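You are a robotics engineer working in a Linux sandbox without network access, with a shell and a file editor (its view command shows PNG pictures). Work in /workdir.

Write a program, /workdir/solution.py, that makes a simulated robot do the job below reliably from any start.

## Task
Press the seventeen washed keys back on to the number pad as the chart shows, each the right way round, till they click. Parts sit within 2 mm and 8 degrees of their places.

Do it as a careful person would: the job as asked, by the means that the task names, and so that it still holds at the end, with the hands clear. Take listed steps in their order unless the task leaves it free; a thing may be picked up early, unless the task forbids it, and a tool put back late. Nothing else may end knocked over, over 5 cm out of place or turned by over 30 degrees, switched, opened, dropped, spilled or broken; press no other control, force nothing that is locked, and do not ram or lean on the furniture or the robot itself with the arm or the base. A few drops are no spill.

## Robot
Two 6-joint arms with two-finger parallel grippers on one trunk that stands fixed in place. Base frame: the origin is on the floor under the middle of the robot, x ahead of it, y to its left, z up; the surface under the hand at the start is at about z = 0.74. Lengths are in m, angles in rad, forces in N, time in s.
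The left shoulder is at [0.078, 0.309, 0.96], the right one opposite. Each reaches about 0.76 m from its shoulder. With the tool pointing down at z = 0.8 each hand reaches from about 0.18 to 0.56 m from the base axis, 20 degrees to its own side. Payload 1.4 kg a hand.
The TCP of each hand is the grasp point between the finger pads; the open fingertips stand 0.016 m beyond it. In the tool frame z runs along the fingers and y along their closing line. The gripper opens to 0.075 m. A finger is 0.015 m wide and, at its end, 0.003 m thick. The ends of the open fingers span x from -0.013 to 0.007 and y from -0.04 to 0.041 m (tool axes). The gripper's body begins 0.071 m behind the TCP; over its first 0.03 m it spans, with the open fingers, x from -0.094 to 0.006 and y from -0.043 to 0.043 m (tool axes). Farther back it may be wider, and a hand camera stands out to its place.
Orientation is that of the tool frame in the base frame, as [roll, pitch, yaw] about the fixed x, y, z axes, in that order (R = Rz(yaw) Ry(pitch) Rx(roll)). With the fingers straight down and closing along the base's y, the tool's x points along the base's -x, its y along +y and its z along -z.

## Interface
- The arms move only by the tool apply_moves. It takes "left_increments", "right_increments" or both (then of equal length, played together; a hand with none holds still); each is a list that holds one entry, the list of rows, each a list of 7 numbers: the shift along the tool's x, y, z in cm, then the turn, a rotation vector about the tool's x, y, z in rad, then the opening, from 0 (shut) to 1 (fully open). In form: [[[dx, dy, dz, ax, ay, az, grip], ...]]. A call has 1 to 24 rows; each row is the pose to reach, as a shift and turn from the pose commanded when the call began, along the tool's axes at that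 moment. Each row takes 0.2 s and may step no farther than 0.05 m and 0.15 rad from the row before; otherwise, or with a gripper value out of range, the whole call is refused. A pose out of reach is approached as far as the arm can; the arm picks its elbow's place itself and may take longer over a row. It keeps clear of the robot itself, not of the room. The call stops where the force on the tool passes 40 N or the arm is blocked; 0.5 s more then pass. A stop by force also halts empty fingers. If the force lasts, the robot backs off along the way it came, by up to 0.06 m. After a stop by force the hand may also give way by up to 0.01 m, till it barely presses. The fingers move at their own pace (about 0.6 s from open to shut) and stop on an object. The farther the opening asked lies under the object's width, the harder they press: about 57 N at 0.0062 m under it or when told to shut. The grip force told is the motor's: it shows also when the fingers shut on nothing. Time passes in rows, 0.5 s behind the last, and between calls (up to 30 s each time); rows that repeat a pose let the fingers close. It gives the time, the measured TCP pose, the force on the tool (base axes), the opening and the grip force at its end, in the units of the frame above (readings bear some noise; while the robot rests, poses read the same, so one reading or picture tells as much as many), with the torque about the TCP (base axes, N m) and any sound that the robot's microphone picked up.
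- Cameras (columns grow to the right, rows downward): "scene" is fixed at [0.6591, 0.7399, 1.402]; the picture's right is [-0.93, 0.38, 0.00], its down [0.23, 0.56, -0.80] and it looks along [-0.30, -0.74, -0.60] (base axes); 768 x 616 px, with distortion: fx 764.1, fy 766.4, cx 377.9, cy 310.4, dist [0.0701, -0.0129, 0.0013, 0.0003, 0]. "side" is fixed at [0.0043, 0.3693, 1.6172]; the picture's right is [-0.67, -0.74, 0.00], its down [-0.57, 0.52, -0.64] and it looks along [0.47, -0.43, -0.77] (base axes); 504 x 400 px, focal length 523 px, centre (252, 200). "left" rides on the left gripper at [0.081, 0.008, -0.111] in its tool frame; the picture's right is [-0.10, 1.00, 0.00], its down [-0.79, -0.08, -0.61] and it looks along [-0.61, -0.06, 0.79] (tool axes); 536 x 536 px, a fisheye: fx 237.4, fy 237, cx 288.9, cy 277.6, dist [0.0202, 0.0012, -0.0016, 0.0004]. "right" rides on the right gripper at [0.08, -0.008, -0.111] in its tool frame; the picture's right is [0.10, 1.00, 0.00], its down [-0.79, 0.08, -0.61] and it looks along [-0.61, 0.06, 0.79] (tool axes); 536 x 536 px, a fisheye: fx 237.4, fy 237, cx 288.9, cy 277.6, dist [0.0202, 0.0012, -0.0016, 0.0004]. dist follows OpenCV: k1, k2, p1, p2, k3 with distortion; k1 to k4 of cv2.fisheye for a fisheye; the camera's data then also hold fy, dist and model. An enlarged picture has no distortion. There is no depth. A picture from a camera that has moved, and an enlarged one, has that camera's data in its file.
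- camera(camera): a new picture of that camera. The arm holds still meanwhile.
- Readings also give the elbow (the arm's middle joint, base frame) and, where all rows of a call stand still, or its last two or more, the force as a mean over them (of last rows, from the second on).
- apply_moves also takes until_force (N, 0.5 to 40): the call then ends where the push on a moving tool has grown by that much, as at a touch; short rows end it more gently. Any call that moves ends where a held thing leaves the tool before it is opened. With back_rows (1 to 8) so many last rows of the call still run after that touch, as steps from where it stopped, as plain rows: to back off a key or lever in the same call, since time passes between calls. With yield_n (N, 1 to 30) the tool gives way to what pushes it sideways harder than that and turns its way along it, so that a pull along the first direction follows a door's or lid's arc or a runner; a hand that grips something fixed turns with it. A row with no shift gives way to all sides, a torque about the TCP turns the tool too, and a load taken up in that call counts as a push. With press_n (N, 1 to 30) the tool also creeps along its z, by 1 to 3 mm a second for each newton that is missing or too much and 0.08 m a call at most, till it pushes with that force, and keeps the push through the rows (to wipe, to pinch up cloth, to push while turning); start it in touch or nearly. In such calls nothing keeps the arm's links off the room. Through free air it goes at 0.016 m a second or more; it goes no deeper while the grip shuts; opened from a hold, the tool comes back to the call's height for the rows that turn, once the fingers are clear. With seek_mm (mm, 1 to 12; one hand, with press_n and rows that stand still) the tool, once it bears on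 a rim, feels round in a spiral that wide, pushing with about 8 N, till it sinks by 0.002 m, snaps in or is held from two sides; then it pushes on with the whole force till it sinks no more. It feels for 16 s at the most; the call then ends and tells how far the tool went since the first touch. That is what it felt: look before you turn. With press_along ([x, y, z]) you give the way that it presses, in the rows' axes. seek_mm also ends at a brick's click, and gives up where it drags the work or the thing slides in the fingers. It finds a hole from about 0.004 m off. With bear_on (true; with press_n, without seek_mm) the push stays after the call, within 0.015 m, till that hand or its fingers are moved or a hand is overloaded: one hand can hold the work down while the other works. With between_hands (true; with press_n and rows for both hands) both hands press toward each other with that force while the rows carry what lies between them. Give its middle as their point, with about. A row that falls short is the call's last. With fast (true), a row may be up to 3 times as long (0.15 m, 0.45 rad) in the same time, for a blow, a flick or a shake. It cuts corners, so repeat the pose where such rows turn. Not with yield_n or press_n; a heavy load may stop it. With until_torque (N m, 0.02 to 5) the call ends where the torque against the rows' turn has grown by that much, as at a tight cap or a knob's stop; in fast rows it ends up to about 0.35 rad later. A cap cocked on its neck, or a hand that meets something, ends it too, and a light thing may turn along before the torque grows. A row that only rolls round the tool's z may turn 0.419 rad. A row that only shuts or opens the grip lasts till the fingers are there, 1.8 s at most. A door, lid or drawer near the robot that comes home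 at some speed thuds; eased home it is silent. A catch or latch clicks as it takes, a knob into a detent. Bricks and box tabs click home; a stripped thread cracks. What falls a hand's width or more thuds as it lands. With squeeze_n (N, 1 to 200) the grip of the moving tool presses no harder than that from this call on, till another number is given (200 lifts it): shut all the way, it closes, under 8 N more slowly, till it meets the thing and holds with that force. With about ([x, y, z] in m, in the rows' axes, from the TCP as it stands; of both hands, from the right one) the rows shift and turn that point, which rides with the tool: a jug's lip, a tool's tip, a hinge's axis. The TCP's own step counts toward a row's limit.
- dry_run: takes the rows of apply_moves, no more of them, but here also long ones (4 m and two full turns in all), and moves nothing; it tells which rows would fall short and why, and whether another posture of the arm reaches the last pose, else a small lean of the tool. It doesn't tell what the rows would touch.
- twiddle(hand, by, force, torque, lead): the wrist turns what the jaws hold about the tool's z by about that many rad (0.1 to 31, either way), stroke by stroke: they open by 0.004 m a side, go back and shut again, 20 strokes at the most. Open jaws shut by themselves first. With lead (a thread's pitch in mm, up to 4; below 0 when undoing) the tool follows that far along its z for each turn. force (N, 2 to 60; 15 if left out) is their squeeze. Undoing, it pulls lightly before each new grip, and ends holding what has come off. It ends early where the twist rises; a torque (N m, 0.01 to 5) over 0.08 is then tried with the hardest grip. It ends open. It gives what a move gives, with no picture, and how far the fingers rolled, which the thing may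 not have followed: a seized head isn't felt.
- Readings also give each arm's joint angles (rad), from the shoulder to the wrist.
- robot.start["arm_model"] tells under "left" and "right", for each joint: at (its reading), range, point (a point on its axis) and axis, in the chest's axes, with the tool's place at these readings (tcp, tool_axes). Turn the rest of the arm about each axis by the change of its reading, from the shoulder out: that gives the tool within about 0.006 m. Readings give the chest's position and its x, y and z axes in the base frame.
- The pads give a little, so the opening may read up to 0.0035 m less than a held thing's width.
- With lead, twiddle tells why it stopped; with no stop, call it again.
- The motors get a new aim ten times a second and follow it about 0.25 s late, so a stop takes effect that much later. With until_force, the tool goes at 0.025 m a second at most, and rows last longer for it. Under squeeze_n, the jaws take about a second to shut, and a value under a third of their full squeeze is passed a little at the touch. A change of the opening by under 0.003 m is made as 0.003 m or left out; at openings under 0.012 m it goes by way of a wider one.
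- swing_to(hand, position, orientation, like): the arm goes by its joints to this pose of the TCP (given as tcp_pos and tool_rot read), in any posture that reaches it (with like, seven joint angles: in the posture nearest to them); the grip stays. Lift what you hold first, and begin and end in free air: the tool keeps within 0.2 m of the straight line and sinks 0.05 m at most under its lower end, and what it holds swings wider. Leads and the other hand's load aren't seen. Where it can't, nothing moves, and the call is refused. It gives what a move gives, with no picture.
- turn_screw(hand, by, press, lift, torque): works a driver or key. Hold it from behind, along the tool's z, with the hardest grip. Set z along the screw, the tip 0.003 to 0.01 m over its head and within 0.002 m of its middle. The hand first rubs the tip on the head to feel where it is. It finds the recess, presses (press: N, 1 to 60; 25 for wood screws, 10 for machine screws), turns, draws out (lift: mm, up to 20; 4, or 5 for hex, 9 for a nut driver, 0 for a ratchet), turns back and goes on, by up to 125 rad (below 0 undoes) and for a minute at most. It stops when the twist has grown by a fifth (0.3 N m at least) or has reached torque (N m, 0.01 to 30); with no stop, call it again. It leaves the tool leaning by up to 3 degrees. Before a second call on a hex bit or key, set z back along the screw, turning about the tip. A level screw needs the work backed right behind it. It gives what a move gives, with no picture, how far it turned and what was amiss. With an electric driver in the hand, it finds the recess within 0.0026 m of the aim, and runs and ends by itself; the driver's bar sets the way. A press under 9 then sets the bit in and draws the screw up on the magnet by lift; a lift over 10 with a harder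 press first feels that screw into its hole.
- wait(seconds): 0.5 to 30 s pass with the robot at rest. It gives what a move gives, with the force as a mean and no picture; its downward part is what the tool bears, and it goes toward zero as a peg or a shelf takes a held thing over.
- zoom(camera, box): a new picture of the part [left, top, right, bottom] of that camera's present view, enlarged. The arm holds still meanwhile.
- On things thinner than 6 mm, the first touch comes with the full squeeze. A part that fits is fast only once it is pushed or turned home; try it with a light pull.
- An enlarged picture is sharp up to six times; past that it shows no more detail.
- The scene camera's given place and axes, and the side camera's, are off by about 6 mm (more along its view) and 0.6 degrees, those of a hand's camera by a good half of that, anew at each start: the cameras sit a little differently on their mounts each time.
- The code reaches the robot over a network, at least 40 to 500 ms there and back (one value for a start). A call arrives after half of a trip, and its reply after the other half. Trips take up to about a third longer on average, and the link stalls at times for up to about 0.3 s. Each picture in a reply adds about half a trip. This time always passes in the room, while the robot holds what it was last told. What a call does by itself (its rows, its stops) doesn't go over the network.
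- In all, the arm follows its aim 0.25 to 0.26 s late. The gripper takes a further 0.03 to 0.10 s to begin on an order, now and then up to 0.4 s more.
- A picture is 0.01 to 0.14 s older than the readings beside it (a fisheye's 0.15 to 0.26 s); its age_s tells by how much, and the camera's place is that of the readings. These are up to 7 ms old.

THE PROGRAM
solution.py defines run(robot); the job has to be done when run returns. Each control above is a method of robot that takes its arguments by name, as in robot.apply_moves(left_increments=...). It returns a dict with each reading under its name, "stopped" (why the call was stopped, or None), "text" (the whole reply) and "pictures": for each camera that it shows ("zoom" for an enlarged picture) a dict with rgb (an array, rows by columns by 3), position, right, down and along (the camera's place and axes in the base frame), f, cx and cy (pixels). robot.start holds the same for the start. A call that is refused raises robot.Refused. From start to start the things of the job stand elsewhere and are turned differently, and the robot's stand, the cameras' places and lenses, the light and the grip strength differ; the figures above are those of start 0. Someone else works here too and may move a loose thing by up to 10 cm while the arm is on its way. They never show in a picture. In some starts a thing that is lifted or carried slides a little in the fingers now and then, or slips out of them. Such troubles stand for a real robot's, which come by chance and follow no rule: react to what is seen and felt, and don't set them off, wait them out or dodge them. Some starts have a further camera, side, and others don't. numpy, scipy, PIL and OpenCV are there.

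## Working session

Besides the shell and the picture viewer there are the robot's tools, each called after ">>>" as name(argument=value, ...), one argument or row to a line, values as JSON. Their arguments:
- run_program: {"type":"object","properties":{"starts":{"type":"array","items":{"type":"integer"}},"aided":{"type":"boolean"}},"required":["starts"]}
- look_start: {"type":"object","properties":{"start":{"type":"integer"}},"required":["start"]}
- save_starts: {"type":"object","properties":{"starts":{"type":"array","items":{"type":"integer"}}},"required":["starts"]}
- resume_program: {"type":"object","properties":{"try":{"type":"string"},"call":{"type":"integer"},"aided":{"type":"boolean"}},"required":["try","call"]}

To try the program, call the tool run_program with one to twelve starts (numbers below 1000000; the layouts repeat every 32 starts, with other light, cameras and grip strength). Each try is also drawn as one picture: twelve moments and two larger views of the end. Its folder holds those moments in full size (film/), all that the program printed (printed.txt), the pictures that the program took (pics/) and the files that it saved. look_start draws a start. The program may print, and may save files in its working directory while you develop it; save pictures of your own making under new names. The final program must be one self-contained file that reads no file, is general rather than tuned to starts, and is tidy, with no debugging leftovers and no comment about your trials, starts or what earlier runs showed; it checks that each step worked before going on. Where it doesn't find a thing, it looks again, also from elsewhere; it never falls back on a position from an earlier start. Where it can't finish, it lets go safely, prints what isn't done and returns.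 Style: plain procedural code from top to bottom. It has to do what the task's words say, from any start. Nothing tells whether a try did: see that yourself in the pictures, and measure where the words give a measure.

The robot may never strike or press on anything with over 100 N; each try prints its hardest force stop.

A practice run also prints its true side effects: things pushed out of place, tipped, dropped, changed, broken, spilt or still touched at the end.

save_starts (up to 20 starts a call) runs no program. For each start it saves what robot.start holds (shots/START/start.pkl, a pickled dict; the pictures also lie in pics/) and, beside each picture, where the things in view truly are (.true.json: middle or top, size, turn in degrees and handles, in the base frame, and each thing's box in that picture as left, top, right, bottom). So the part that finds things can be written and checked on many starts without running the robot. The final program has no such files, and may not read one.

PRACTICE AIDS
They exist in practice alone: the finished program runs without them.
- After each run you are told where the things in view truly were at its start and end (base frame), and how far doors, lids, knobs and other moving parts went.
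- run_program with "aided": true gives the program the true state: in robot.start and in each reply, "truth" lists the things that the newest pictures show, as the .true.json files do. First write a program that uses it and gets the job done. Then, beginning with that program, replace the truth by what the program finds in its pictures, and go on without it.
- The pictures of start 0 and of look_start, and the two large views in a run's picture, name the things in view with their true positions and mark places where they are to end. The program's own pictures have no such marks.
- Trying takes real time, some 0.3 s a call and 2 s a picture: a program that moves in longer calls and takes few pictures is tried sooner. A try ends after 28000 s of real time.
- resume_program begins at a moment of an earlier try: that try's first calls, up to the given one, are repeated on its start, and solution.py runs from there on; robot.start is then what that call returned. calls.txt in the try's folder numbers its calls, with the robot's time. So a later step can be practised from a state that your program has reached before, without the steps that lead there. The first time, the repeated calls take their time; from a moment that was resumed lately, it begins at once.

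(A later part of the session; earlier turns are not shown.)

```bash
cd /workdir && cat src/40_vision.py
```

```text
# ---------------------------------------------------------------- pictures

def look(arm, centre, radius):
    """An enlarged picture of the ball of this radius round `centre`."""
    camera, lens = camera_now(arm)[0], arm["lens"]
    local = placed(inverse(camera), centre)
    distance = np.linalg.norm(local)
    angle = min(np.arccos(local[2] / distance), 50 * DEG)
    middle = local[:2] / np.linalg.norm(local[:2]) * angle * lens["f"] + [lens["cx"], lens["cy"]]
    width = lens["rgb"].shape[1]
    half = int(np.clip(np.arctan(radius / distance) * lens["f"], width / 12, width / 5))
    u, v = np.clip(middle, half, width - half).astype(int).tolist()
    picture = arm["robot"].zoom(camera=arm["hand"], box=[u - half, v - half, u + half, v + half])["pictures"]["zoom"]
    return hand_view(arm, picture)


def hand_view(arm, picture):
    rgb = cv2.GaussianBlur(np.asarray(picture["rgb"], np.float32), (0, 0), 0.7)
    view = {"rgb": rgb, "f": picture["f"], "middle": np.array([picture["cx"], picture["cy"]]), "camera": mount_of(arm)}
    view = hide(dict(view, hidden=0), finger_pieces(arm["gap"]))
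    view["mount"], view["gap"] = view["camera"], arm["gap"]  # dbg
    view["camera"] = camera_now(arm)[0]
    return view


def pixels_of(view, points):
    local = placed(inverse(view["camera"]), points)
    return local[..., :2] / np.maximum(local[..., 2:], 0.01) * view["f"] + view["middle"]


def pixel_slopes(view, points, pivot):
    """How the pixels of these points move with a twist of theirs about `pivot`: an array of n x 2 x 6."""
    axes = view["camera"][:3, :3].T
    local = placed(inverse(view["camera"]), points)
    depth = local[:, 2, None, None]
    by_shift = (axes[:2] - local[:, :2, None] / depth * axes[2]) * view["f"] / depth
    return np.concatenate([by_shift, np.cross((points - pivot)[:, None], by_shift)], axis=2)


def pixels_per_metre(view, point):
    return view["f"] / max(placed(inverse(view["camera"]), point)[2], 0.01)


def point_under(view, pixels, height):
    """Where the rays through these pixels meet the level plane at `height`."""
    flat = (np.asarray(pixels, float) - view["middle"]) / view["f"]
    rays = flat @ view["camera"][:3, :2].T + view["camera"][:3, 2]
    origin = view["camera"][:3, 3]
    return origin + rays * (height - origin[2]) / np.minimum(rays[..., 2:], -1e-3)


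def sample(image, pixels):
    pixels = np.asarray(pixels, np.float32)
    grid = pixels.reshape(len(pixels), -1, 2)
    values = cv2.remap(image, grid, None, cv2.INTER_LINEAR, borderMode=cv2.BORDER_REPLICATE)
    return values.reshape(pixels.shape[:-1] + image.shape[2:])


def outline_mask(view, bodies):
    mask = np.zeros(view["rgb"].shape[:2], np.uint8)
    for points in bodies:
        pixels = np.clip(pixels_of(view, points), -20000, 20000)
        cv2.fillConvexPoly(mask, cv2.convexHull(np.round(pixels).astype(np.int32)), 1)
    return mask


def clear_space(hidden):
    """For each pixel, how far it is from the hidden ones and from the picture's border."""
    free = 1 - hidden
    free[[0, -1]] = free[:, [0, -1]] = 0
    return cv2.distanceTransform(free, cv2.DIST_L2, 3)


def not_bench(view):
    """Mask of the pixels whose hue is not the green of the bench."""
    red, green, blue = np.log(cv2.GaussianBlur(view["rgb"], (0, 0), 0.7) + 8).transpose(2, 0, 1)
    greenness, blueness = green - 0.65 * red - 0.35 * blue, blue - red
    bench = greenness > 0.7 * np.percentile(greenness, 90)
    if not bench.any():
        return np.ones(bench.shape, np.uint8)
    other = (greenness < 0.6 * np.median(greenness[bench])) | (np.abs(blueness - np.median(blueness[bench])) > 0.45)
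    return cv2.morphologyEx(other.astype(np.uint8), cv2.MORPH_OPEN, np.ones((2, 2)))


def spots_in(view, mask, height):
    """Middles of the patches of `mask` that lie wholly in the picture, and their areas in square mm."""
    _, _, stats, middles = cv2.connectedComponentsWithStats(mask.astype(np.uint8))
    whole = np.all((stats[:, :2] > 0) & (stats[:, :2] + stats[:, 2:4] < mask.shape[::-1]), axis=1)
    local = placed(inverse(view["camera"]), point_under(view, middles[whole], height))
    per_pixel = local[:, 2] ** 3 / np.linalg.norm(local, axis=1) / (view["f"] * MM) ** 2
    return middles[whole], stats[whole, cv2.CC_STAT_AREA] * per_pixel


def hide(view, bodies):
    """The same view, with what lies behind these convex bodies left out."""
    hidden = view["hidden"] | outline_mask(view, bodies)
    return dict(view, hidden=hidden, space=clear_space(hidden))


# ---------------------------------------------------------------- seeing keys

LEGEND_STEP = 0.25 * MM


@functools.cache
def top_grid(count):
    """A square grid of points on the top of a key, in the order of a picture of its legend."""
    steps = (np.arange(count) - (count - 1) / 2) * LEGEND_STEP
    x, y = np.meshgrid(steps, -steps)
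    return np.stack([x, y, np.full_like(x, LEGEND_Z)], axis=-1)


@functools.cache
def legend_picture(name):
    """The legend on `top_grid(48)`: positive where it is lighter than its key, negative where darker."""
    loops = LEGENDS[name].split("|") + [FIGURE_BAR] * name.isdigit()
    loops = [np.array([pair.split(",") for pair in loop.split()], int) * [4, -4] + 240 for loop in loops]
    ink = cv2.fillPoly(np.zeros((481, 481), np.float32), [loop.astype(np.int32) for loop in loops], 1)
    ink = cv2.GaussianBlur(cv2.resize(ink, (48, 48), interpolation=cv2.INTER_AREA), (0, 0), 0.8)
    return ink if CHART[name][4] in ("blue", "grey") else -ink


def without_shading(picture):
    return picture - cv2.GaussianBlur(picture, (0, 0), 7)


@functools.cache
def legend_pattern(name):
    return without_shading(legend_picture(name))


def top_picture(view, pose, reach):
    """The plane of the key's top as seen from straight above, out to `reach` across the line of sight."""
    eye = placed(inverse(pose), view["camera"][:3, 3]) - UP * LEGEND_Z
    grid = top_grid(48 + 2 * round(reach / max(eye[2] / np.linalg.norm(eye), 0.35) / LEGEND_STEP))
    return without_shading(sample(view["rgb"], pixels_of(view, placed(pose, grid)))[..., 0])


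def match_legend(top, name, pose):
    """How well this legend shows in the top picture at `pose` (1 at best), and the pose shifted to where it does."""
    scores = cv2.matchTemplate(top, legend_pattern(name), cv2.TM_CCOEFF_NORMED)
    margin = len(scores) // 2
    row, column = np.array(np.unravel_index(scores[1:-1, 1:-1].argmax(), (2 * margin - 1,) * 2)) + 1
    x = column - margin + peak_offset(*scores[row, column - 1:column + 2])
    y = margin - row - peak_offset(*scores[row - 1:row + 2, column])
    return scores[row, column], pose @ frame(origin=[x * LEGEND_STEP, y * LEGEND_STEP, 0])


def peak_offset(before, peak, after):
    return np.clip((after - before) / np.maximum(2 * (2 * peak - before - after), 1e-9), -1, 1)


def legend_mark(view, name, pose, reach):
    """How well the legend shows near `pose`, the middle of its ink on the key, and the pixel where that is seen."""
    score, seen = match_legend(top_picture(view, pose, reach), name, pose)
    ink = top_grid(48)[np.abs(legend_picture(name)) > 0.4]
    whole = sample(view["space"], pixels_of(view, placed(seen, ink))).min() > 1
    facing = placed(inverse(pose), view["camera"][:3, 3])[2] > LEGEND_Z + 0.015
    return score * whole * facing, ink.mean(axis=0), pixels_of(view, placed(seen, ink.mean(axis=0)))


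def outline_of(view, size, pose):
    """Points spread along a key's outline, their pixels and its tangents."""
    corners = placed(pose, key_corners(size))
    pixels = pixels_of(view, corners)
    ring = cv2.convexHull(pixels.astype(np.float32), returnPoints=False).ravel()
    sides = pixels[np.roll(ring, -1)] - pixels[ring]
    lengths = np.linalg.norm(sides, axis=1)
    along = (np.arange(120) + 0.5) / 120 * lengths.sum()
    side = np.searchsorted(np.cumsum(lengths), along)
    rest = ((np.cumsum(lengths)[side] - along) / lengths[side])[:, None]
    points = corners[ring][side] * rest + corners[np.roll(ring, -1)][side] * (1 - rest)
    return points, pixels_of(view, points), sides[side] / lengths[side, None]


def outline_misses(view, size, pose, reach):
    """Distances in pixels from the key's outline to the nearest clear edges, and their slopes with its twist.

    Also returns the share of the outline in sight that lies on such edges. A key's sides mirror the bench, so an
    edge counts by how far it stands out from what lies outside of it. Where the key meets its shadow, none counts.
    """
    points, pixels, tangents = outline_of(view, size, pose)
    normals = tangents[:, ::-1] * [1, -1]
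    count = 2 * round(2 * reach) + 1
    steps = (np.arange(count + 12) - count // 2 - 2) / 2
    lines = pixels[:, None] + steps[:, None] * normals[:, None]
    colours = sum(sample(view["rgb"], lines + aside * tangents[:, None]) for aside in (-1.5, 0, 1.5)) / 3
    strength = np.linalg.norm(colours[:, 2:] - colours[:, :-2], axis=2)
    before, peak, after, *beyond = (strength[:, step:step + count] for step in (0, 1, 2, 5, 7, 9))
    merit = (peak + 1) / (np.max(beyond, axis=0) + 1) * np.exp(-0.25 * (steps[2:2 + count] / reach) ** 2)
    merit *= (peak > 3) & (peak >= before) & (peak >= after)
    misses = (steps[2:2 + count] + peak_offset(before, peak, after) / 2)[np.arange(len(merit)), merit.argmax(axis=1)]
    foot = placed(pose, key_corners(size))[:, 2].min()
    shadowed = (points[:, 2] < foot + 0.55 * MM) & (foot < BENCH_Z + 12 * MM)
    in_sight = (sample(view["space"], pixels) > reach + 2) & ~shadowed
    clear = in_sight & (merit.max(axis=1) > 1.2)
    slopes = np.einsum("ni,nij->nj", normals, pixel_slopes(view, points, pose[:3, 3]))
    return misses[clear], slopes[clear], np.sum(np.abs(misses[clear]) < 0.7) / max(in_sight.sum(), 50)


def fit_key(view, size, pose, spread, mark=None, reach=1.0 * MM):
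    """Fit a key's pose to its outline and to a `mark`, a point of it and its pixel.

    `spread` is how far the pose's twist may be off. Returns the pose and the share of the outline that lies on edges.
    """
    guess, stiffness = pose, np.diag(1 / np.square(spread))
    for wide in np.geomspace(max(reach * pixels_per_metre(view, pose[:3, 3]), 2), 1.2, 9).clip(1.5):
        misses, slopes, share = outline_misses(view, size, pose, wide)
        weights = 1 / (1 + (3 * misses / wide) ** 2) / 0.6 ** 2
        if mark:
            point = placed(pose, [mark[0]])
            miss = mark[1] - pixels_of(view, point)[0]
            misses, slopes = np.append(misses, miss), np.vstack([slopes, pixel_slopes(view, point, pose[:3, 3])[0]])
            weights = np.append(weights, np.full(2, (0.06 * MM * pixels_per_metre(view, point[0])) ** -2))
        normal = stiffness + slopes.T * weights @ slopes
        pull = stiffness @ twist_between(pose, guess) + slopes.T @ (weights * misses)
        pose = nudged(pose, np.linalg.solve(normal, pull))
    return pose, share


# How far the guessed pose of a key may be off: on the bench, firm in the hand, and after it has moved in the hand.
STANDING = np.array([10 * MM, 10 * MM, 3 * MM, 0.7 * DEG, 0.7 * DEG, 15 * DEG])
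HELD = np.repeat([0.15 * MM, 0.4 * DEG], 3)
SLID = np.repeat([3 * MM, 5 * DEG], 3)


def judge_key(view, name, pose, spread, reach):
    """Fit this key near `pose`. Returns how well its legend and its outline agree, and its pose."""
    score, point, pixel = legend_mark(view, name, pose, reach)
    if score > 0.6:
        across = (pixel - pixels_of(view, placed(pose, point))) / pixels_per_metre(view, placed(pose, point))
        pose = shifted(pose, view["camera"][:3, :2] @ across)
    pose, share = fit_key(view, size_of(name), pose, spread, (point, pixel) if score > 0.6 else None)
    return legend_mark(view, name, pose, 0.5 * MM)[0], share, pose


def track_key(view, name, guesses, spread, reach):
    """The pose of this key if it is seen within `reach` of one of the guessed poses, else None."""
    fits = [judge_key(view, name, guess, spread, reach) for guess in guesses]
    score, share, pose = max(fits, key=lambda fit: fit[0] + fit[1])
    keep("track", view, pose=pose, name=name, guess=guesses[0], spread=spread, reach=reach, quality=(score, share))
    return pose if share > (0.3 if score > 0.7 else 0.6) else None


def read_key(view, centre):
    """Name and pose of the key that stands upright at `centre`, or None."""
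    guesses = []
    for yaw in np.arange(0, 360, 10) * DEG:
        pose = frame(rotation(UP * yaw), [*centre[:2], BENCH_Z])
        top = top_picture(view, pose, 8 * MM)
        guesses += [(*match_legend(top, name, pose), name) for name in CHART]
    guesses.sort(key=lambda guess: -guess[0])
    fits = [(*judge_key(view, name, pose, STANDING, 1 * MM), name) for _, pose, name in guesses[:14]]
    score, share, pose, name = max(fits, key=lambda fit: fit[0] + 0.4 * fit[1])
    keep("read", view, pose=pose, name=name, centre=centre, quality=(score, share))
    dbg("  read", NPIC[0], name, "%.2f %.2f" % (score, share), pose[:3, 3] / MM, "%.0f" % (yaw_of(pose) / DEG))
    return (name, pose) if score > 0.85 and share > 0.35 else None


def read_fallen_key(view, centre, size):
    """The pose of the key of this size that lies on its side or its top at `centre`, or None."""
    patches = cv2.connectedComponents(not_bench(view) * (1 - view["hidden"]))[1]
    column, row = np.clip(pixels_of(view, centre), 0, np.array(patches.shape[::-1]) - 1).astype(int)
    if not patches[row, column]:
        return None
    patch = patches == patches[row, column]
    centre = point_under(view, np.argwhere(patch).mean(axis=0)[::-1], centre[2])
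    guesses = []
    for tilt, yaw in itertools.product(FALLEN_TILTS, np.arange(0, 360, 10) * DEG):
        pose = resting(size, rotation(UP * yaw) @ rotation(tilt), [*centre[:2], BENCH_Z])
        guesses.append((np.sum(outline_mask(view, [placed(pose, key_corners(size))]) != patch), pose))
    guesses.sort(key=lambda guess: guess[0])
    pose, share = max((fit_key(view, size, pose, STANDING, reach=1.5 * MM) for _, pose in guesses[:30]),
                      key=lambda fit: fit[1])
    keep("fallen", view, pose=pose, size=size, centre=centre, quality=(0, share))
    dbg("  fallen", NPIC[0], size, "%.2f" % share, pose[:3, 3] / MM, "%.0f" % (tilt_of(pose) / DEG))
    return pose if share > 0.65 else None


# ---------------------------------------------------------------- seeing the pad and the fingers

def stem_spots(view):
    """Pixels and areas of the spots that have the colour and about the size of a stem."""
    red, green, blue = view["rgb"].transpose(2, 0, 1)
    mask = (red - np.maximum(green, blue) > 0.27 * (red + 15)) & (green - blue < 0.17 * red + 3)
    spots, areas = spots_in(view, mask, BENCH_Z + STEM_Z)
    sized = (areas > 5) & (areas < 32)
    return spots[sized], areas[sized]


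def best_shift(stems, places, reach):
    """The shift up to `reach` that lays the stems best on these places, and then their distances from them."""
    offsets = (places[None] - stems[:, None])[..., :2]
    shifts = np.vstack([[0, 0], offsets[np.linalg.norm(offsets, axis=2) < reach]])
    apart = np.linalg.norm(offsets[None] - shifts[:, None, None], axis=3)
    best = np.minimum(apart.min(axis=2), 7 * MM).sum(axis=1).argmin()
    return np.append(shifts[best], 0), apart[best]


def read_pad(view):
    """The pose of the bare pad if its stems show in `view`, else None."""
    places = point_under(view, stem_spots(view)[0], BENCH_Z + STEM_Z)
    if len(places) < len(CHART) - 1:
        return None
    fits = []
    for yaw in np.arange(0, 360, 2) * DEG:
        pad = frame(rotation(UP * yaw), [*np.median(places, axis=0)[:2], BENCH_Z])
        stems = np.array([seat_of({"pad": pad}, name, STEM_Z)[:3, 3] for name in CHART])
        shift, apart = best_shift(stems, places, 0.03)
        fits.append((np.minimum(apart.min(axis=1), 7 * MM).mean(), shifted(pad, shift)))
    miss, pad = min(fits, key=lambda fit: fit[0])
    dbg("  pad", miss / MM, pad[:3, 3] / MM, yaw_of(pad) / DEG)
    return pad if miss < 4.5 * MM else None


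def stem_marks(job, view, reach):
    """Pairs of a bare stem's middle and the pixel where it is seen."""
    stems = np.array([seat_of(job, name, STEM_Z)[:3, 3] for name in CHART if name not in job["seated"]])
    spots, areas = stem_spots(view)
    if not len(stems) or not len(spots):
        return []
    apart = best_shift(stems, point_under(view, spots, BENCH_Z + STEM_Z), reach)[1]
    paired = apart.min(axis=1) < 7 * MM
    nearest = apart.argmin(axis=1)[paired]
    return [(stem, spots[spot]) for stem, spot in zip(stems[paired], nearest)
            if areas[spot] > 0.75 * np.median(areas[nearest])
            and sample(view["space"], spots)[spot] > 4 * MM * pixels_per_metre(view, stem)]


def legend_marks(job, view, reach):
    """Pairs of the middle of a seated key's legend and the pixel where it is seen."""
    marks = {name: legend_mark(view, name, seat_of(job, name), reach) for name in job["clicked"]}
    return [(placed(seat_of(job, name), point), pixel) for name, (score, point, pixel) in marks.items() if score > 0.75]


def pad_marks(job, view, reach):
    """Points of the pad and their pixels, without those that are shifted otherwise than most."""
    among_keys = hide(view, [body_of(name, seat_of(job, name)) for name in job["seated"]])
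    marks = stem_marks(job, among_keys, reach) + legend_marks(job, view, reach)
    points, pixels = (np.array([mark[part] for mark in marks]).reshape(-1, 3 - part) for part in (0, 1))
    shifts = (pixels - pixels_of(view, points)) / pixels_per_metre(view, job["pad"][:3, 3])
    alike = np.linalg.norm(shifts - shifts[:, None], axis=2) < 0.4 * reach
    agreed = max(alike, key=np.sum, default=[])
    return points[agreed], pixels[agreed]


def fit_arm_to_pad(job, arm, view, reach):
    """Correct the arm's errors by the marks of the pad. Returns for each of them whether it then agrees."""
    def measure():
        view["camera"][:], by_error = camera_now(arm)
        slopes = -pixel_slopes(view, points, view["camera"][:3, 3]).reshape(-1, 6) @ by_error
        return (pixels - pixels_of(view, points)).ravel() / noise, slopes / noise[:, None]

    before = view["camera"].copy()  # dbg
    doubt = arm["doubt"]
    for within in (reach, 3 * MM):
        points, pixels = pad_marks(job, view, within)
        if len(points) < 2:
            return np.zeros(1, bool)
        noise = np.where(placed(inverse(job["pad"]), points)[:, 2] < STEM_TOP, 0.35, 0.7).repeat(2)
        arm["doubt"] = doubt
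        learn_error(arm, measure)
    keep("pad", view, points=points, pixels=pixels, before=before, pad=job["pad"], hand=arm["hand"], seated=set(job["seated"]))
    return np.abs(measure()[0]).reshape(-1, 2).max(axis=1) < 3.5


def fit_pad_to_view(job, view, reach):
    """Move the pad's pose to where its marks are seen."""
    guess, stiffness = job["pad"], np.diag(1 / np.square(SLID))
    for within in (reach, 5 * MM, 3 * MM, 3 * MM):
        points, pixels = pad_marks(job, view, within)
        slopes = pixel_slopes(view, points, job["pad"][:3, 3]).reshape(-1, 6) / 0.5
        pull = stiffness @ twist_between(job["pad"], guess) + slopes.T @ (pixels - pixels_of(view, points)).ravel() / 0.5
        job["pad"] = nudged(job["pad"], np.linalg.solve(stiffness + slopes.T @ slopes, pull))


def sight_pad(job, arm, view, reach):
    """Correct the arm's errors by the pad in `view`, or the pad's pose if it has moved in its holder.

    Returns how many of its marks agree.
    """
    before, pad = {"error": arm["error"], "doubt": arm["doubt"]}, job["pad"]
    for least in (2, 5):
        agree = fit_arm_to_pad(job, arm, view, reach)
        if agree.sum() >= max(0.75 * len(agree), least):
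            return agree.sum()
        arm.update(before)
        view["camera"][:] = camera_now(arm)[0]
        fit_pad_to_view(job, view, 12 * MM)
        dbg("   PAD MOVED?", NPIC[0], agree.sum(), len(agree), tw(twist_between(pad, job["pad"])))
    job["pad"] = pad
    return 0


def sight_bench(arm, name, pose):
    """Correct the arm's errors by a key that was just seen at `pose` and lies on the bench. Returns its new pose."""
    def measure():
        camera, by_error = camera_now(arm)
        foot = spot_under(name, camera @ seen)
        return (BENCH_Z - foot[2:]) / MM, (twist_carrier(foot - camera[:3, 3]) @ by_error)[2:3] / MM

    seen = inverse(camera_now(arm)[0]) @ pose
    learn_error(arm, measure)
    return camera_now(arm)[0] @ seen


def look_at_fingers(arm):
    lens = arm["lens"]
    u, v = round(lens["cx"]), round(lens["cy"] - 0.12 * lens["f"])
    half = round(0.33 * lens["f"])
    picture = arm["robot"].zoom(camera=arm["hand"], box=[u - half, v - half, u + half, v + half])["pictures"]["zoom"]
    return hand_view(arm, picture)


def sight_fingertips(arm, views):
    """Correct the camera's place on the hand by the tips of the open fingers, which are dark in all `views`."""
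    view = dict(views[0], camera=mount_of(arm))
    green = np.max([each["rgb"][..., 1] for each in views], axis=0)
    tips = np.array([(FINGERTIP + [0, arm["gap"] / 2, 0]) * [1, side, 1] for side in (-1, 1)])
    steps = np.arange(-90, 91) * 0.1 * MM * pixels_per_metre(view, tips[0])
    expected = pixels_of(view, tips)
    across = (expected[1] - expected[0]) / np.linalg.norm(expected[1] - expected[0])
    back = across[::-1] * [-1, 1]
    pixels = []
    for middle in expected:
        patch = sample(green, middle + steps[:, None, None] * back + steps[:, None] * across)
        dark = patch < (np.percentile(patch[-20:], 10) + np.median(patch[:100])) / 2
        labels = cv2.connectedComponents(dark.astype(np.uint8))[1]
        rows, columns = np.nonzero(labels == 1 + np.bincount(labels[-1], minlength=2)[1:].argmax())
        if not len(rows) or rows.min() == 0:
            return False
        pixels.append(middle + steps[rows.min()] * back + steps[columns[rows < rows.min() + 8]].mean() * across)
    pixels = np.array(pixels)
    if np.linalg.norm(np.diff(pixels - expected, axis=0)) > 0.08 * np.linalg.norm(np.diff(expected, axis=0)):
        return False

    def measure():
        view["camera"] = mount_of(arm)
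        slopes = np.zeros((4, len(USUAL_ERROR)))
        slopes[:, MOUNT] = -pixel_slopes(view, tips, view["camera"][:3, 3]).reshape(4, 6)
        return (pixels - pixels_of(view, tips)).ravel() / 0.7, slopes / 0.7

    learn_error(arm, measure)
    return True
```

```bash
cd /workdir && cat src/50_plan.py src/60_search.py
```

```text
# ---------------------------------------------------------------- choosing grips and ways

CRUISE_Z = BENCH_Z + 0.085
# Height of the fingertips over the bench: in a grip that fits between the keys on the pad, and in a firm one.
SHALLOW, DEEP = 9.9 * MM, 4.2 * MM
SEATING_LEANS = np.array([15, 20, 25, 30, 35, 40, 43]) * DEG
ALL_LEANS = np.array([-32, -15, 5, 20, 32, 38, 43, 48]) * DEG
# The greatest strain at which a key is taken straight to its seat.
EASY = 3.2
MAP_STEP = 0.005
MAP_CELLS = np.stack(np.meshgrid(np.arange(0.1, 0.9, MAP_STEP), np.arange(-0.7, 0.7, MAP_STEP), BENCH_Z), -1)[:, :, 0]


def over_pad(job, points, margin):
    return np.all(np.abs(placed(inverse(job["pad"]), points)[..., :2]) < PAD_BOX[:2] + margin, axis=-1)


def on_map(image, points):
    return sample(image, (points - MAP_CELLS[0, 0])[:, :2] / MAP_STEP)


def known_keys(job):
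    return {name: seat_of(job, name) for name in job["seated"]} | job["loose"]


def heights_under(job, points, name):
    """How high things stand under these points, but for the named key.

    Where no bare bench has been seen, something is taken to rise steeply, except on the robot's own side.
    """
    heights = 1.5 * on_map(job["unseen"], points) * (points[:, 0] > 0.3)
    heights[over_pad(job, points, 25 * MM)] = 5 * MM
    heights[over_pad(job, points, 3 * MM)] = STEM_TOP
    for other, pose in known_keys(job).items():
        near = np.flatnonzero(np.linalg.norm((points - pose[:3, 3])[:, :2], axis=1) < 0.035)
        if other != name and len(near):
            body = body_of(other, pose)
            outline = cv2.convexHull(body[:, :2].astype(np.float32))
            for index in near:
                if cv2.pointPolygonTest(outline, points[index, :2].tolist(), True) > -3 * MM:
                    heights[index] = max(heights[index], body[:, 2].max() + 1 * MM - BENCH_Z)
    return BENCH_Z + heights


def width_in_grip(name, grip):
    return np.ptp(key_corners(size_of(name)) @ grip[:3, 1])


def strain(arm, tool):
    """How awkward this pose of the tool is; an arm near full stretch, or folded tight, is unsteady."""
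    angles = joints_for(arm, tool, margin=0.1)
    if angles is None:
        return np.inf
    lean = np.arcsin(-tool[2, 0])
    return 12 * max(1.35 - angles[2], angles[2] - 2.15, 0) ** 2 + 10 * (lean - 20 * DEG) ** 2


def strain_on_bench(job, arm, name, pose, grip):
    """The strain of holding the key at `pose`; endless if the hand has no room there, more if the view is barred."""
    tool = pose @ grip
    low, high = np.array(finger_pieces(width_in_grip(name, grip) + 10 * MM))[::2].reshape(2, 2, 4, 3).swapaxes(0, 1)
    fingers = np.linspace(low, high, 5).reshape(-1, 3)
    hand = placed(tool, np.vstack([fingers, low.reshape(-1, 3) * [1, 0.6, 1], HAND_POINTS]))
    if np.any(heights_under(job, hand, name) > np.maximum(hand[:, 2], BENCH_Z + 6 * MM)):
        return np.inf
    sight = np.linspace(middle_of(pose), placed(tool, arm["mount"][:3, 3]), 20)
    barred = np.max(heights_under(job, sight, name) - sight[:, 2])
    return strain(arm, tool) + max(barred, 0) / (3 * MM)


def grip_on(name, pose, heading, lean, height):
    """The tool's pose in the frame of a key on the bench, with the fingers' lowest corner at `height`."""
    axes = tool_axes(heading, lean)
    ends = np.array([(x, 0, FINGER_SECTIONS[0][0]) for x in FINGER_SECTIONS[0][1:3]]) * MM @ axes.T
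    tip = np.append(np.average(ends, axis=0, weights=[1, 9 if height == SHALLOW else 1])[:2], ends[:, 2].min())
    return inverse(pose) @ frame(axes, spot_under(name, pose) + UP * height - tip)


def headings_for(pose):
    """The headings in which the fingers close on two opposite sides of a key on the bench."""
    level = [axis for axis in pose[:3, :2].T if abs(axis[2]) < 0.4]
    return [np.arctan2(axis[1], axis[0]) + side * np.pi / 2 for axis in level for side in (-1, 1)]


def seating_plan(job, name, pose):
    """The easiest way to take the key from `pose` straight to its seat: strain, arm and grip."""
    plans = []
    for arm, lean in itertools.product(job["arms"], SEATING_LEANS if stands(pose) else []):
        grip = grip_on(name, pose, yaw_of(pose) + np.pi / 2, lean, SHALLOW)
        known = (name, arm["hand"], lean)
        if known not in job["seat strain"]:
            job["seat strain"][known] = strain(arm, seat_of(job, name) @ grip)
        plans.append((job["seat strain"][known], arm, grip))
    least = min((plan[0] for plan in plans), default=np.inf)
    plans = [(2 * (cost - least) + strain_on_bench(job, arm, name, pose, grip), arm, grip)
             for cost, arm, grip in plans if cost < least + 1]
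    return min(plans, key=lambda plan: plan[0], default=(np.inf, None, None))


def free_spots(job, name, middles):
    """Bare places to set a key down, a few near each of these points."""
    cells = MAP_CELLS[::4, ::4].reshape(-1, 3)
    bare = on_map(cv2.dilate(job["unseen"], np.ones((15, 15))), cells) == 0
    bare &= ~over_pad(job, cells, 35 * MM)
    for other, pose in job["loose"].items():
        bare &= (np.linalg.norm(cells - pose[:3, 3], axis=1) > 0.055) | (other == name)
    cells = cells[bare]
    nearest = [np.linalg.norm(cells[:, :2] - middle, axis=1).argsort() for middle in middles]
    return [cell for order in nearest for cell in cells[order[:12:4]]]


def firm_grips(job, name, pose):
    """Ways to take a firm hold of a key on the bench: strain, arm and grip.

    Where a square grip on its middle is hard, they include grips on its near end, askew or with the hand banked.
    """
    odd_grips = itertools.product((0, 1), range(-4, 5), range(-2, 3))
    takes = []
    for oddness, short, askew, bank in sorted((2 * odd[0] + odd[1] ** 2 + 3 * odd[2] ** 2, *odd) for odd in odd_grips):
        if takes and takes[0][0] < oddness + 2:
            break
        for arm, square, lean in itertools.product(job["arms"], headings_for(pose), ALL_LEANS):
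            heading = square + askew * 11 * DEG
            ahead = rotation(UP * heading)[:, 0]
            pinch = pose @ grip_on(name, pose, heading, lean, DEEP) @ frame(origin=PINCH)
            shift = -4 * MM * short * ahead + max(2 * MM * short, 1.3 * MM * abs(bank)) * UP
            grip = inverse(pose) @ nudged(pinch, np.append(shift, bank * 10 * DEG * ahead)) @ frame(origin=-PINCH)
            takes.append((strain_on_bench(job, arm, name, pose, grip) + oddness, arm, grip))
        takes = sorted((take for take in takes if take[0] < np.inf), key=lambda take: take[0])
    return takes


def squared(grip):
    """The grip that comes of this one when the shutting fingers have turned the key square between them."""
    held = inverse(grip)
    across = max(np.vstack([held[:3, :2].T, -held[:3, :2].T]), key=lambda axis: axis[1])
    axes = Rotation.align_vectors([[0, 1, 0]], [across])[0].as_matrix() @ held[:3, :3]
    return inverse(frame(axes, middle_of(held) * [1, 0, 1] - middle_of(frame(axes))))


def relay_plan(job, name, takes):
    """A way to set a standing key down where it is easy to seat from: arm, grip and the key's new pose, or None."""
    best, plan = np.inf, None
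    spots = free_spots(job, name, [(0.38, y) for y in (0, 0.1, -0.1, 0.22, -0.22)])
    for turn in np.array([0, 30, -30, 60, -60, 90, -90, 130, -130]) * DEG:
        for spot in spots:
            goal = frame(rotation(UP * (yaw_of(job["pad"]) + turn)), spot)
            onward = seating_plan(job, name, goal)[0]
            onward = 2 * onward if onward < EASY else 40 + 20 * abs(turn) + 50 * abs(spot[1])
            for cost, arm, grip in takes:
                if onward + cost < best:
                    total = onward + cost + strain_on_bench(job, arm, name, goal, squared(grip))
                    if total < best:
                        best, plan = total, (arm, grip, goal)
        if best < 20 and turn <= 0:
            break
    dbg("  relay cost %.1f" % best)
    return plan


def trouble_to_right(job, name, pose):
    """Nothing if a key on its side at `pose` can be taken with a lean that leaves room to turn it up.

    Otherwise the more, the farther its top faces away from the robot.
    """
    facing = np.arctan2(pose[1, 2], pose[0, 2])
    grips = [grip_on(name, pose, facing + np.pi, ALL_LEANS[-2], DEEP), grip_on(name, pose, facing, ALL_LEANS[0], DEEP)]
    ready = any(strain_on_bench(job, arm, name, pose, grip) < 10 for arm in job["arms"] for grip in grips)
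    return 0 if ready else 25 + 10 * np.cos(facing)


def righting_plan(job, name, takes):
    """A way to turn a fallen key up, or on toward that, by the hand's lean: arm, grip and new pose, or None."""
    plans = []
    spots = free_spots(job, name, [(x, side * y) for x, y in [(0.33, 0.27), (0.36, 0.15), (0.44, 0.2)] for side in (-1, 1)])
    for cost, arm, grip in takes[:16]:
        in_hand = squared(grip)[:3, :3].T
        for spot, swing, lean in itertools.product(spots, (0, 0.8, -0.8, 1.6, -1.6), ALL_LEANS):
            if spot[1] * arm["foot"][1] > 0:
                goal = resting(size_of(name), tool_axes(bearing(arm, spot) + swing, lean) @ in_hand, spot)
                left = 30 * tilt_of(goal) if stands(goal) else 60 + 200 * abs(tilt_of(goal) - FALLEN_TILTS[0, 0])
                plans.append((cost + left + abs(swing), arm, grip, goal))
    best, plan = np.inf, None
    for cost, arm, grip, goal in sorted(plans, key=lambda plan: plan[0]):
        if cost < best and strain_on_bench(job, arm, name, goal, grip) < 12:
            cost += 0 if stands(goal) else trouble_to_right(job, name, goal)
            if cost < best:
                best, plan = cost, (arm, grip, goal)
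    return plan


def scooping_plan(job, name, pose):
    """A way to take a key whose pose is only roughly known, as low as the things round it allow: arm and grip."""
    plans = []
    turns = np.arange(0, 360, 15) * DEG
    for arm, turn, lean, height in itertools.product(job["arms"], turns, SEATING_LEANS[::2], (3, 7, 10, 13.5)):
        if np.cos(yaw_of(pose) + turn - bearing(arm, pose[:3, 3])) > -0.2:
            grip = grip_on(name, pose, yaw_of(pose) + turn, lean, height * MM)
            askew = np.sin(2 * turn) ** 2 * (2 if size_of(name) == (1, 1) else 20)
            plans.append((strain_on_bench(job, arm, name, pose, grip) + height + askew, arm, grip))
    cost, arm, grip = min(plans, key=lambda plan: plan[0])
    return (arm, grip) if cost < np.inf else None


def travel(job, arm, goal, gap=None):
    """Bring the tool to `goal` over the top of the pad and the keys, and round what stands behind the pad."""
    for other in job["arms"]:
        if other is not arm and not other["parked"]:
            park(job, other)
    arm["parked"] = False
    return cruise(job, arm, goal, gap)


def cruise(job, arm, goal, gap):
    start, end = tool_now(arm), joints_near(arm, goal)
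    if np.linalg.norm(twist_between(start, goal) * [1, 1, 0, 0.1, 0.1, 0.1]) < 0.015:
        return go(arm, goal, gap=gap)
    out, back = (shifted(pose, UP * max(CRUISE_Z - pose[2, 3], 0)) for pose in (start, goal))
    farthest = job["pad"][0, 3] + 0.07
    near_out, near_back = (shifted(pose, [min(farthest - pose[0, 3], 0), 0, 0]) for pose in (out, back))
    halfway = frame(true_tool(arm, (joints_now(arm) + end) / 2)[0][:3, :3], (near_out + near_back)[:3, 3] / 2)
    way = [start, out, near_out] + [halfway] * int(abs(end - joints_now(arm))[5] > 1.5) + [near_back, back, goal]
    return go(arm, *(pose for last, pose in zip(way, way[1:]) if not np.allclose(last, pose)), gap=gap)


def park(job, arm):
    aside = np.array([0.25, np.sign(arm["foot"][1]) * 0.13, 0])
    arm["parked"] = cruise(job, arm, frame(tool_axes(0, 0), [*(arm["foot"] + aside)[:2], BENCH_Z + 0.22]), None)


def view_from(job, arm, point, distance, radius, swing=0.0, least_lean=15):
    """Move the camera to face `point` clear of the fingers and take a picture of it, or None if it cannot."""
    heading = bearing(arm, point) + swing
    for lean in np.arange(least_lean, 46, 10) * DEG:
        axes = tool_axes(heading, lean)
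        sight = rotation([0, -5 * DEG, 0]) @ (UP * distance)
        tool = frame(axes, point - axes @ (arm["mount"][:3, 3] + sight))
        safe = tool[0, 3] < job["pad"][0, 3] + 0.12 and tool[2, 3] > CRUISE_Z
        if safe and joints_for(arm, tool, margin=0.2) is not None and travel(job, arm, tool, FULL_GAP):
            return look(arm, point, radius)
    return None


def nearer_arm(job, point):
    return min(job["arms"], key=lambda arm: np.linalg.norm(arm["foot"] - point))

# ---------------------------------------------------------------- finding the pad and the keys

def search_points(near, offset=0.0):
    """Points that cover the bench within the arms' reach, the nearest first."""
    points = np.array([(x, y + offset, BENCH_Z) for x in (0.31, 0.48, 0.65) for y in np.arange(-0.5, 0.51, 0.2)])
    return points[np.linalg.norm(points - near, axis=1).argsort()]


def find_pad(job):
    """Look for the bare stems. Returns the arm that saw them."""
    ahead = job["pad"][:3, 3]
    for point in [ahead, *search_points(ahead)]:
        arm = nearer_arm(job, point)
        view = view_from(job, arm, point, 0.33, 0.14)
        spots = [] if view is None else stem_spots(view)[0]
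        if len(spots) >= 4:
            view = view_from(job, arm, point_under(view, np.median(spots, axis=0), BENCH_Z + STEM_Z), 0.22, 0.09)
            pad = None if view is None else read_pad(view)
            if pad is not None:
                job["pad"] = pad
                return arm
    return None


def calibrate(job, arm):
    """Learn the arm's errors from several views of the pad. Tells whether it could."""
    middle = job["pad"][:3, 3] + UP * STEM_Z
    good = 0
    for distance, swing in [(0.26, 0), (0.18, 0.6), (0.18, -0.6), (0.22, 0), (0.3, 0.3), (0.3, -0.3)]:
        view = view_from(job, arm, middle, distance, 0.07 if good else 0.11, swing)
        seen = 0 if view is None else fit_arm_to_pad(job, arm, view, 0.03 if good else 0.07).sum()
        dbg("  cal", arm["hand"], NPIC[0], seen, arm["error"][OFFSET] / MM, arm["error"][BASE] / MM)
        good += seen >= 12
        if good == 3:
            return True
    return False


def centre_world(job, arm):
    """Move the pad's place by what the first sight of it was off, so that the arm's base is where it is told to be."""
    level = arm["error"][BASE] * [1, 1, 0, 0, 0, 1]
    foot = frame(origin=arm["foot"])
    job["pad"] = foot @ inverse(nudged(foot, level)) @ job["pad"]
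    arm["error"][BASE] -= level


def find_fingertips(job, arm):
    """Learn how the camera sits on the hand, with the bench as the fingers' background."""
    views = []
    for heading in np.array([0, 20, -20, 35, -35]) * DEG:
        axes = tool_axes(heading, 0)
        if travel(job, arm, frame(axes, [*(arm["foot"] - 0.27 * axes[:, 0])[:2], CRUISE_Z]), FULL_GAP):
            views.append(look_at_fingers(arm))
            if len(views) > 1 and sight_fingertips(arm, views):
                dbg("  mount", arm["hand"], NPIC[0], arm["error"][MOUNT] / MM)
                return True
    return False


def map_bench(job, view, things):
    """Note where the view shows bare bench, and how far each other place lies from any such."""
    bench = ((things == 0) & (view["space"] > 2)).astype(np.uint8)
    job["bench"] |= sample(bench, pixels_of(view, MAP_CELLS))
    roomy = cv2.morphologyEx(job["bench"], cv2.MORPH_OPEN, np.ones((2, 2)))
    without_keys = cv2.morphologyEx(roomy, cv2.MORPH_CLOSE, np.ones((9, 9)))
    job["unseen"] = cv2.distanceTransform(1 - without_keys, cv2.DIST_L2, 3) * MAP_STEP


def holder_of(job):
    return placed(job["pad"], np.array(list(itertools.product([-1, 1], [-1, 1], [0, 0.5]))) * PAD_BOX)


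def room_of_keys(keys):
    """The bodies of these keys, each a little enlarged."""
    return [1.25 * body_of(name, pose) - 0.25 * middle_of(pose) for name, pose in keys.items()]


def survey(job, point, swing, fallen):
    """Look at the bench round `point` and read every key there that is not known yet, or may be the `fallen` one."""
    arm = nearer_arm(job, point)
    view = view_from(job, arm, point, 0.31, 0.135, swing)
    if view is None:
        return
    things = not_bench(view)
    map_bench(job, view, things)
    known = [holder_of(job), *room_of_keys(known_keys(job))]
    spots, areas = spots_in(view, things > hide(view, known)["hidden"], BENCH_Z + KEY_HEIGHT / 2)
    keep("survey", view, spots=spots, areas=areas)
    for centre in point_under(view, spots[(areas > 150) & (areas < 1600)], BENCH_Z + KEY_HEIGHT / 2):
        if all(np.linalg.norm(middle_of(pose) - centre) > 14 * MM for pose in job["loose"].values()):
            close_up = hide(look(arm, centre, 0.03), known)
            name, pose = read_key(close_up, centre) or (fallen, None)
            if pose is None and fallen and fallen not in job["loose"]:
                pose = read_fallen_key(close_up, centre, size_of(fallen))
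            if pose is not None and not (name in job["seated"] and over_pad(job, pose[:3, 3], 0.03)):
                note_key(job, name, pose)


def note_key(job, name, pose):
    """Remember a key on the bench. One that looks the same after a turn is read in the way that needs least turning."""
    if stands(pose):
        step = SAME_AFTER.get(name, 4) * np.pi / 2
        facing = job["yaw"].get(name, (yaw_of(job["pad"]) + np.arctan2(-pose[0, 3], pose[1, 3])) / 2)
        job["yaw"][name] = yaw_of(pose) + step * round((facing - yaw_of(pose)) / step)
        pose = frame(rotation(UP * job["yaw"][name]), pose[:3, 3])
    job["loose"][name] = pose
    job["last seen"][name] = pose[:3, 3]
    for state in ("seated", "pressed", "clicked"):
        job[state].discard(name)


def search(job, names, near):
    """Survey the bench, outward from `near` and then from other sides, until these keys are found."""
    views = [(near * [1, 1, 0] + UP * BENCH_Z, 0.0)]
    for offset, swing in [(0.0, 0.0), (0.07, 0.5), (-0.07, -0.5)]:
        views += [(point, swing) for point in search_points(near, offset)]
    for point, swing in views:
        missing = [name for name in names if name not in job["loose"]]
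        if not missing:
            break
        survey(job, point, swing, missing[0] if len(missing) == 1 else None)


def changes_on_pad(job, before, now):
    """The patches of the pad and the bench round it that differ between two like views, the largest first.

    Each is given by its pixels in the view `now`.
    """
    steps = np.arange(-100, 100, 0.5) * MM
    grid = placed(job["pad"], np.stack(np.meshgrid(steps, steps, STEM_TOP), -1)[:, :, 0])
    views = [(view, pixels_of(view, grid)) for view in (before, now)]
    old, new = (np.log(cv2.GaussianBlur(sample(view["rgb"], pixels), (0, 0), 1) + 25) for view, pixels in views)
    shown = np.all([sample(view["space"], pixels) > 4 for view, pixels in views], axis=0)
    new -= np.median((new - old)[shown], axis=0)
    near = np.ones((3, 3))
    change = np.maximum(new - cv2.dilate(old, near), cv2.erode(old, near) - new).max(axis=2)
    mask = ((change > 0.14) & shown).astype(np.uint8)
    for operation, width in [(cv2.MORPH_OPEN, 3), (cv2.MORPH_CLOSE, 19), (cv2.MORPH_OPEN, 7)]:
        mask = cv2.morphologyEx(mask, operation, cv2.getStructuringElement(cv2.MORPH_ELLIPSE, (width, width)))
    cv2.imwrite("change%d.png" % NPIC[0], np.hstack([np.exp(old)[..., ::-1], np.exp(new)[..., ::-1], np.dstack([change * 600, change * 600, mask * 200])]).clip(0, 255).astype(np.uint8))  # dbg
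    count, patches = cv2.connectedComponents(mask)
    patches = sorted((views[1][1][patches == label] for label in range(1, count)), key=len, reverse=True)
    return [patch for patch in patches if 400 < len(patch) < 9000]


def rough_pose(job, name, view, patch):
    """An upright pose in the place of a key that shows as this patch and lies on whatever is under it."""
    outline = cv2.convexHull(point_under(view, patch, BENCH_Z + STEM_TOP)[:, :2].astype(np.float32))
    middle, (length, width), angle = cv2.minAreaRect(outline / np.float32(MM))
    wide, high = size_of(name)
    axes = rotation(UP * (angle + 90 * ((length > width) != (wide > high))) * DEG)
    pixel = pixels_of(view, np.append(np.multiply(middle, MM), BENCH_Z + STEM_TOP))
    for floor in BENCH_Z + np.array([SEAT_Z + KEY_HEIGHT, STEM_Z, 0]):
        centre = point_under(view, pixel, floor + 8 * MM)
        if heights_under(job, centre[None], name)[0] >= floor:
            break
    return frame(axes, [*centre[:2], floor])
```

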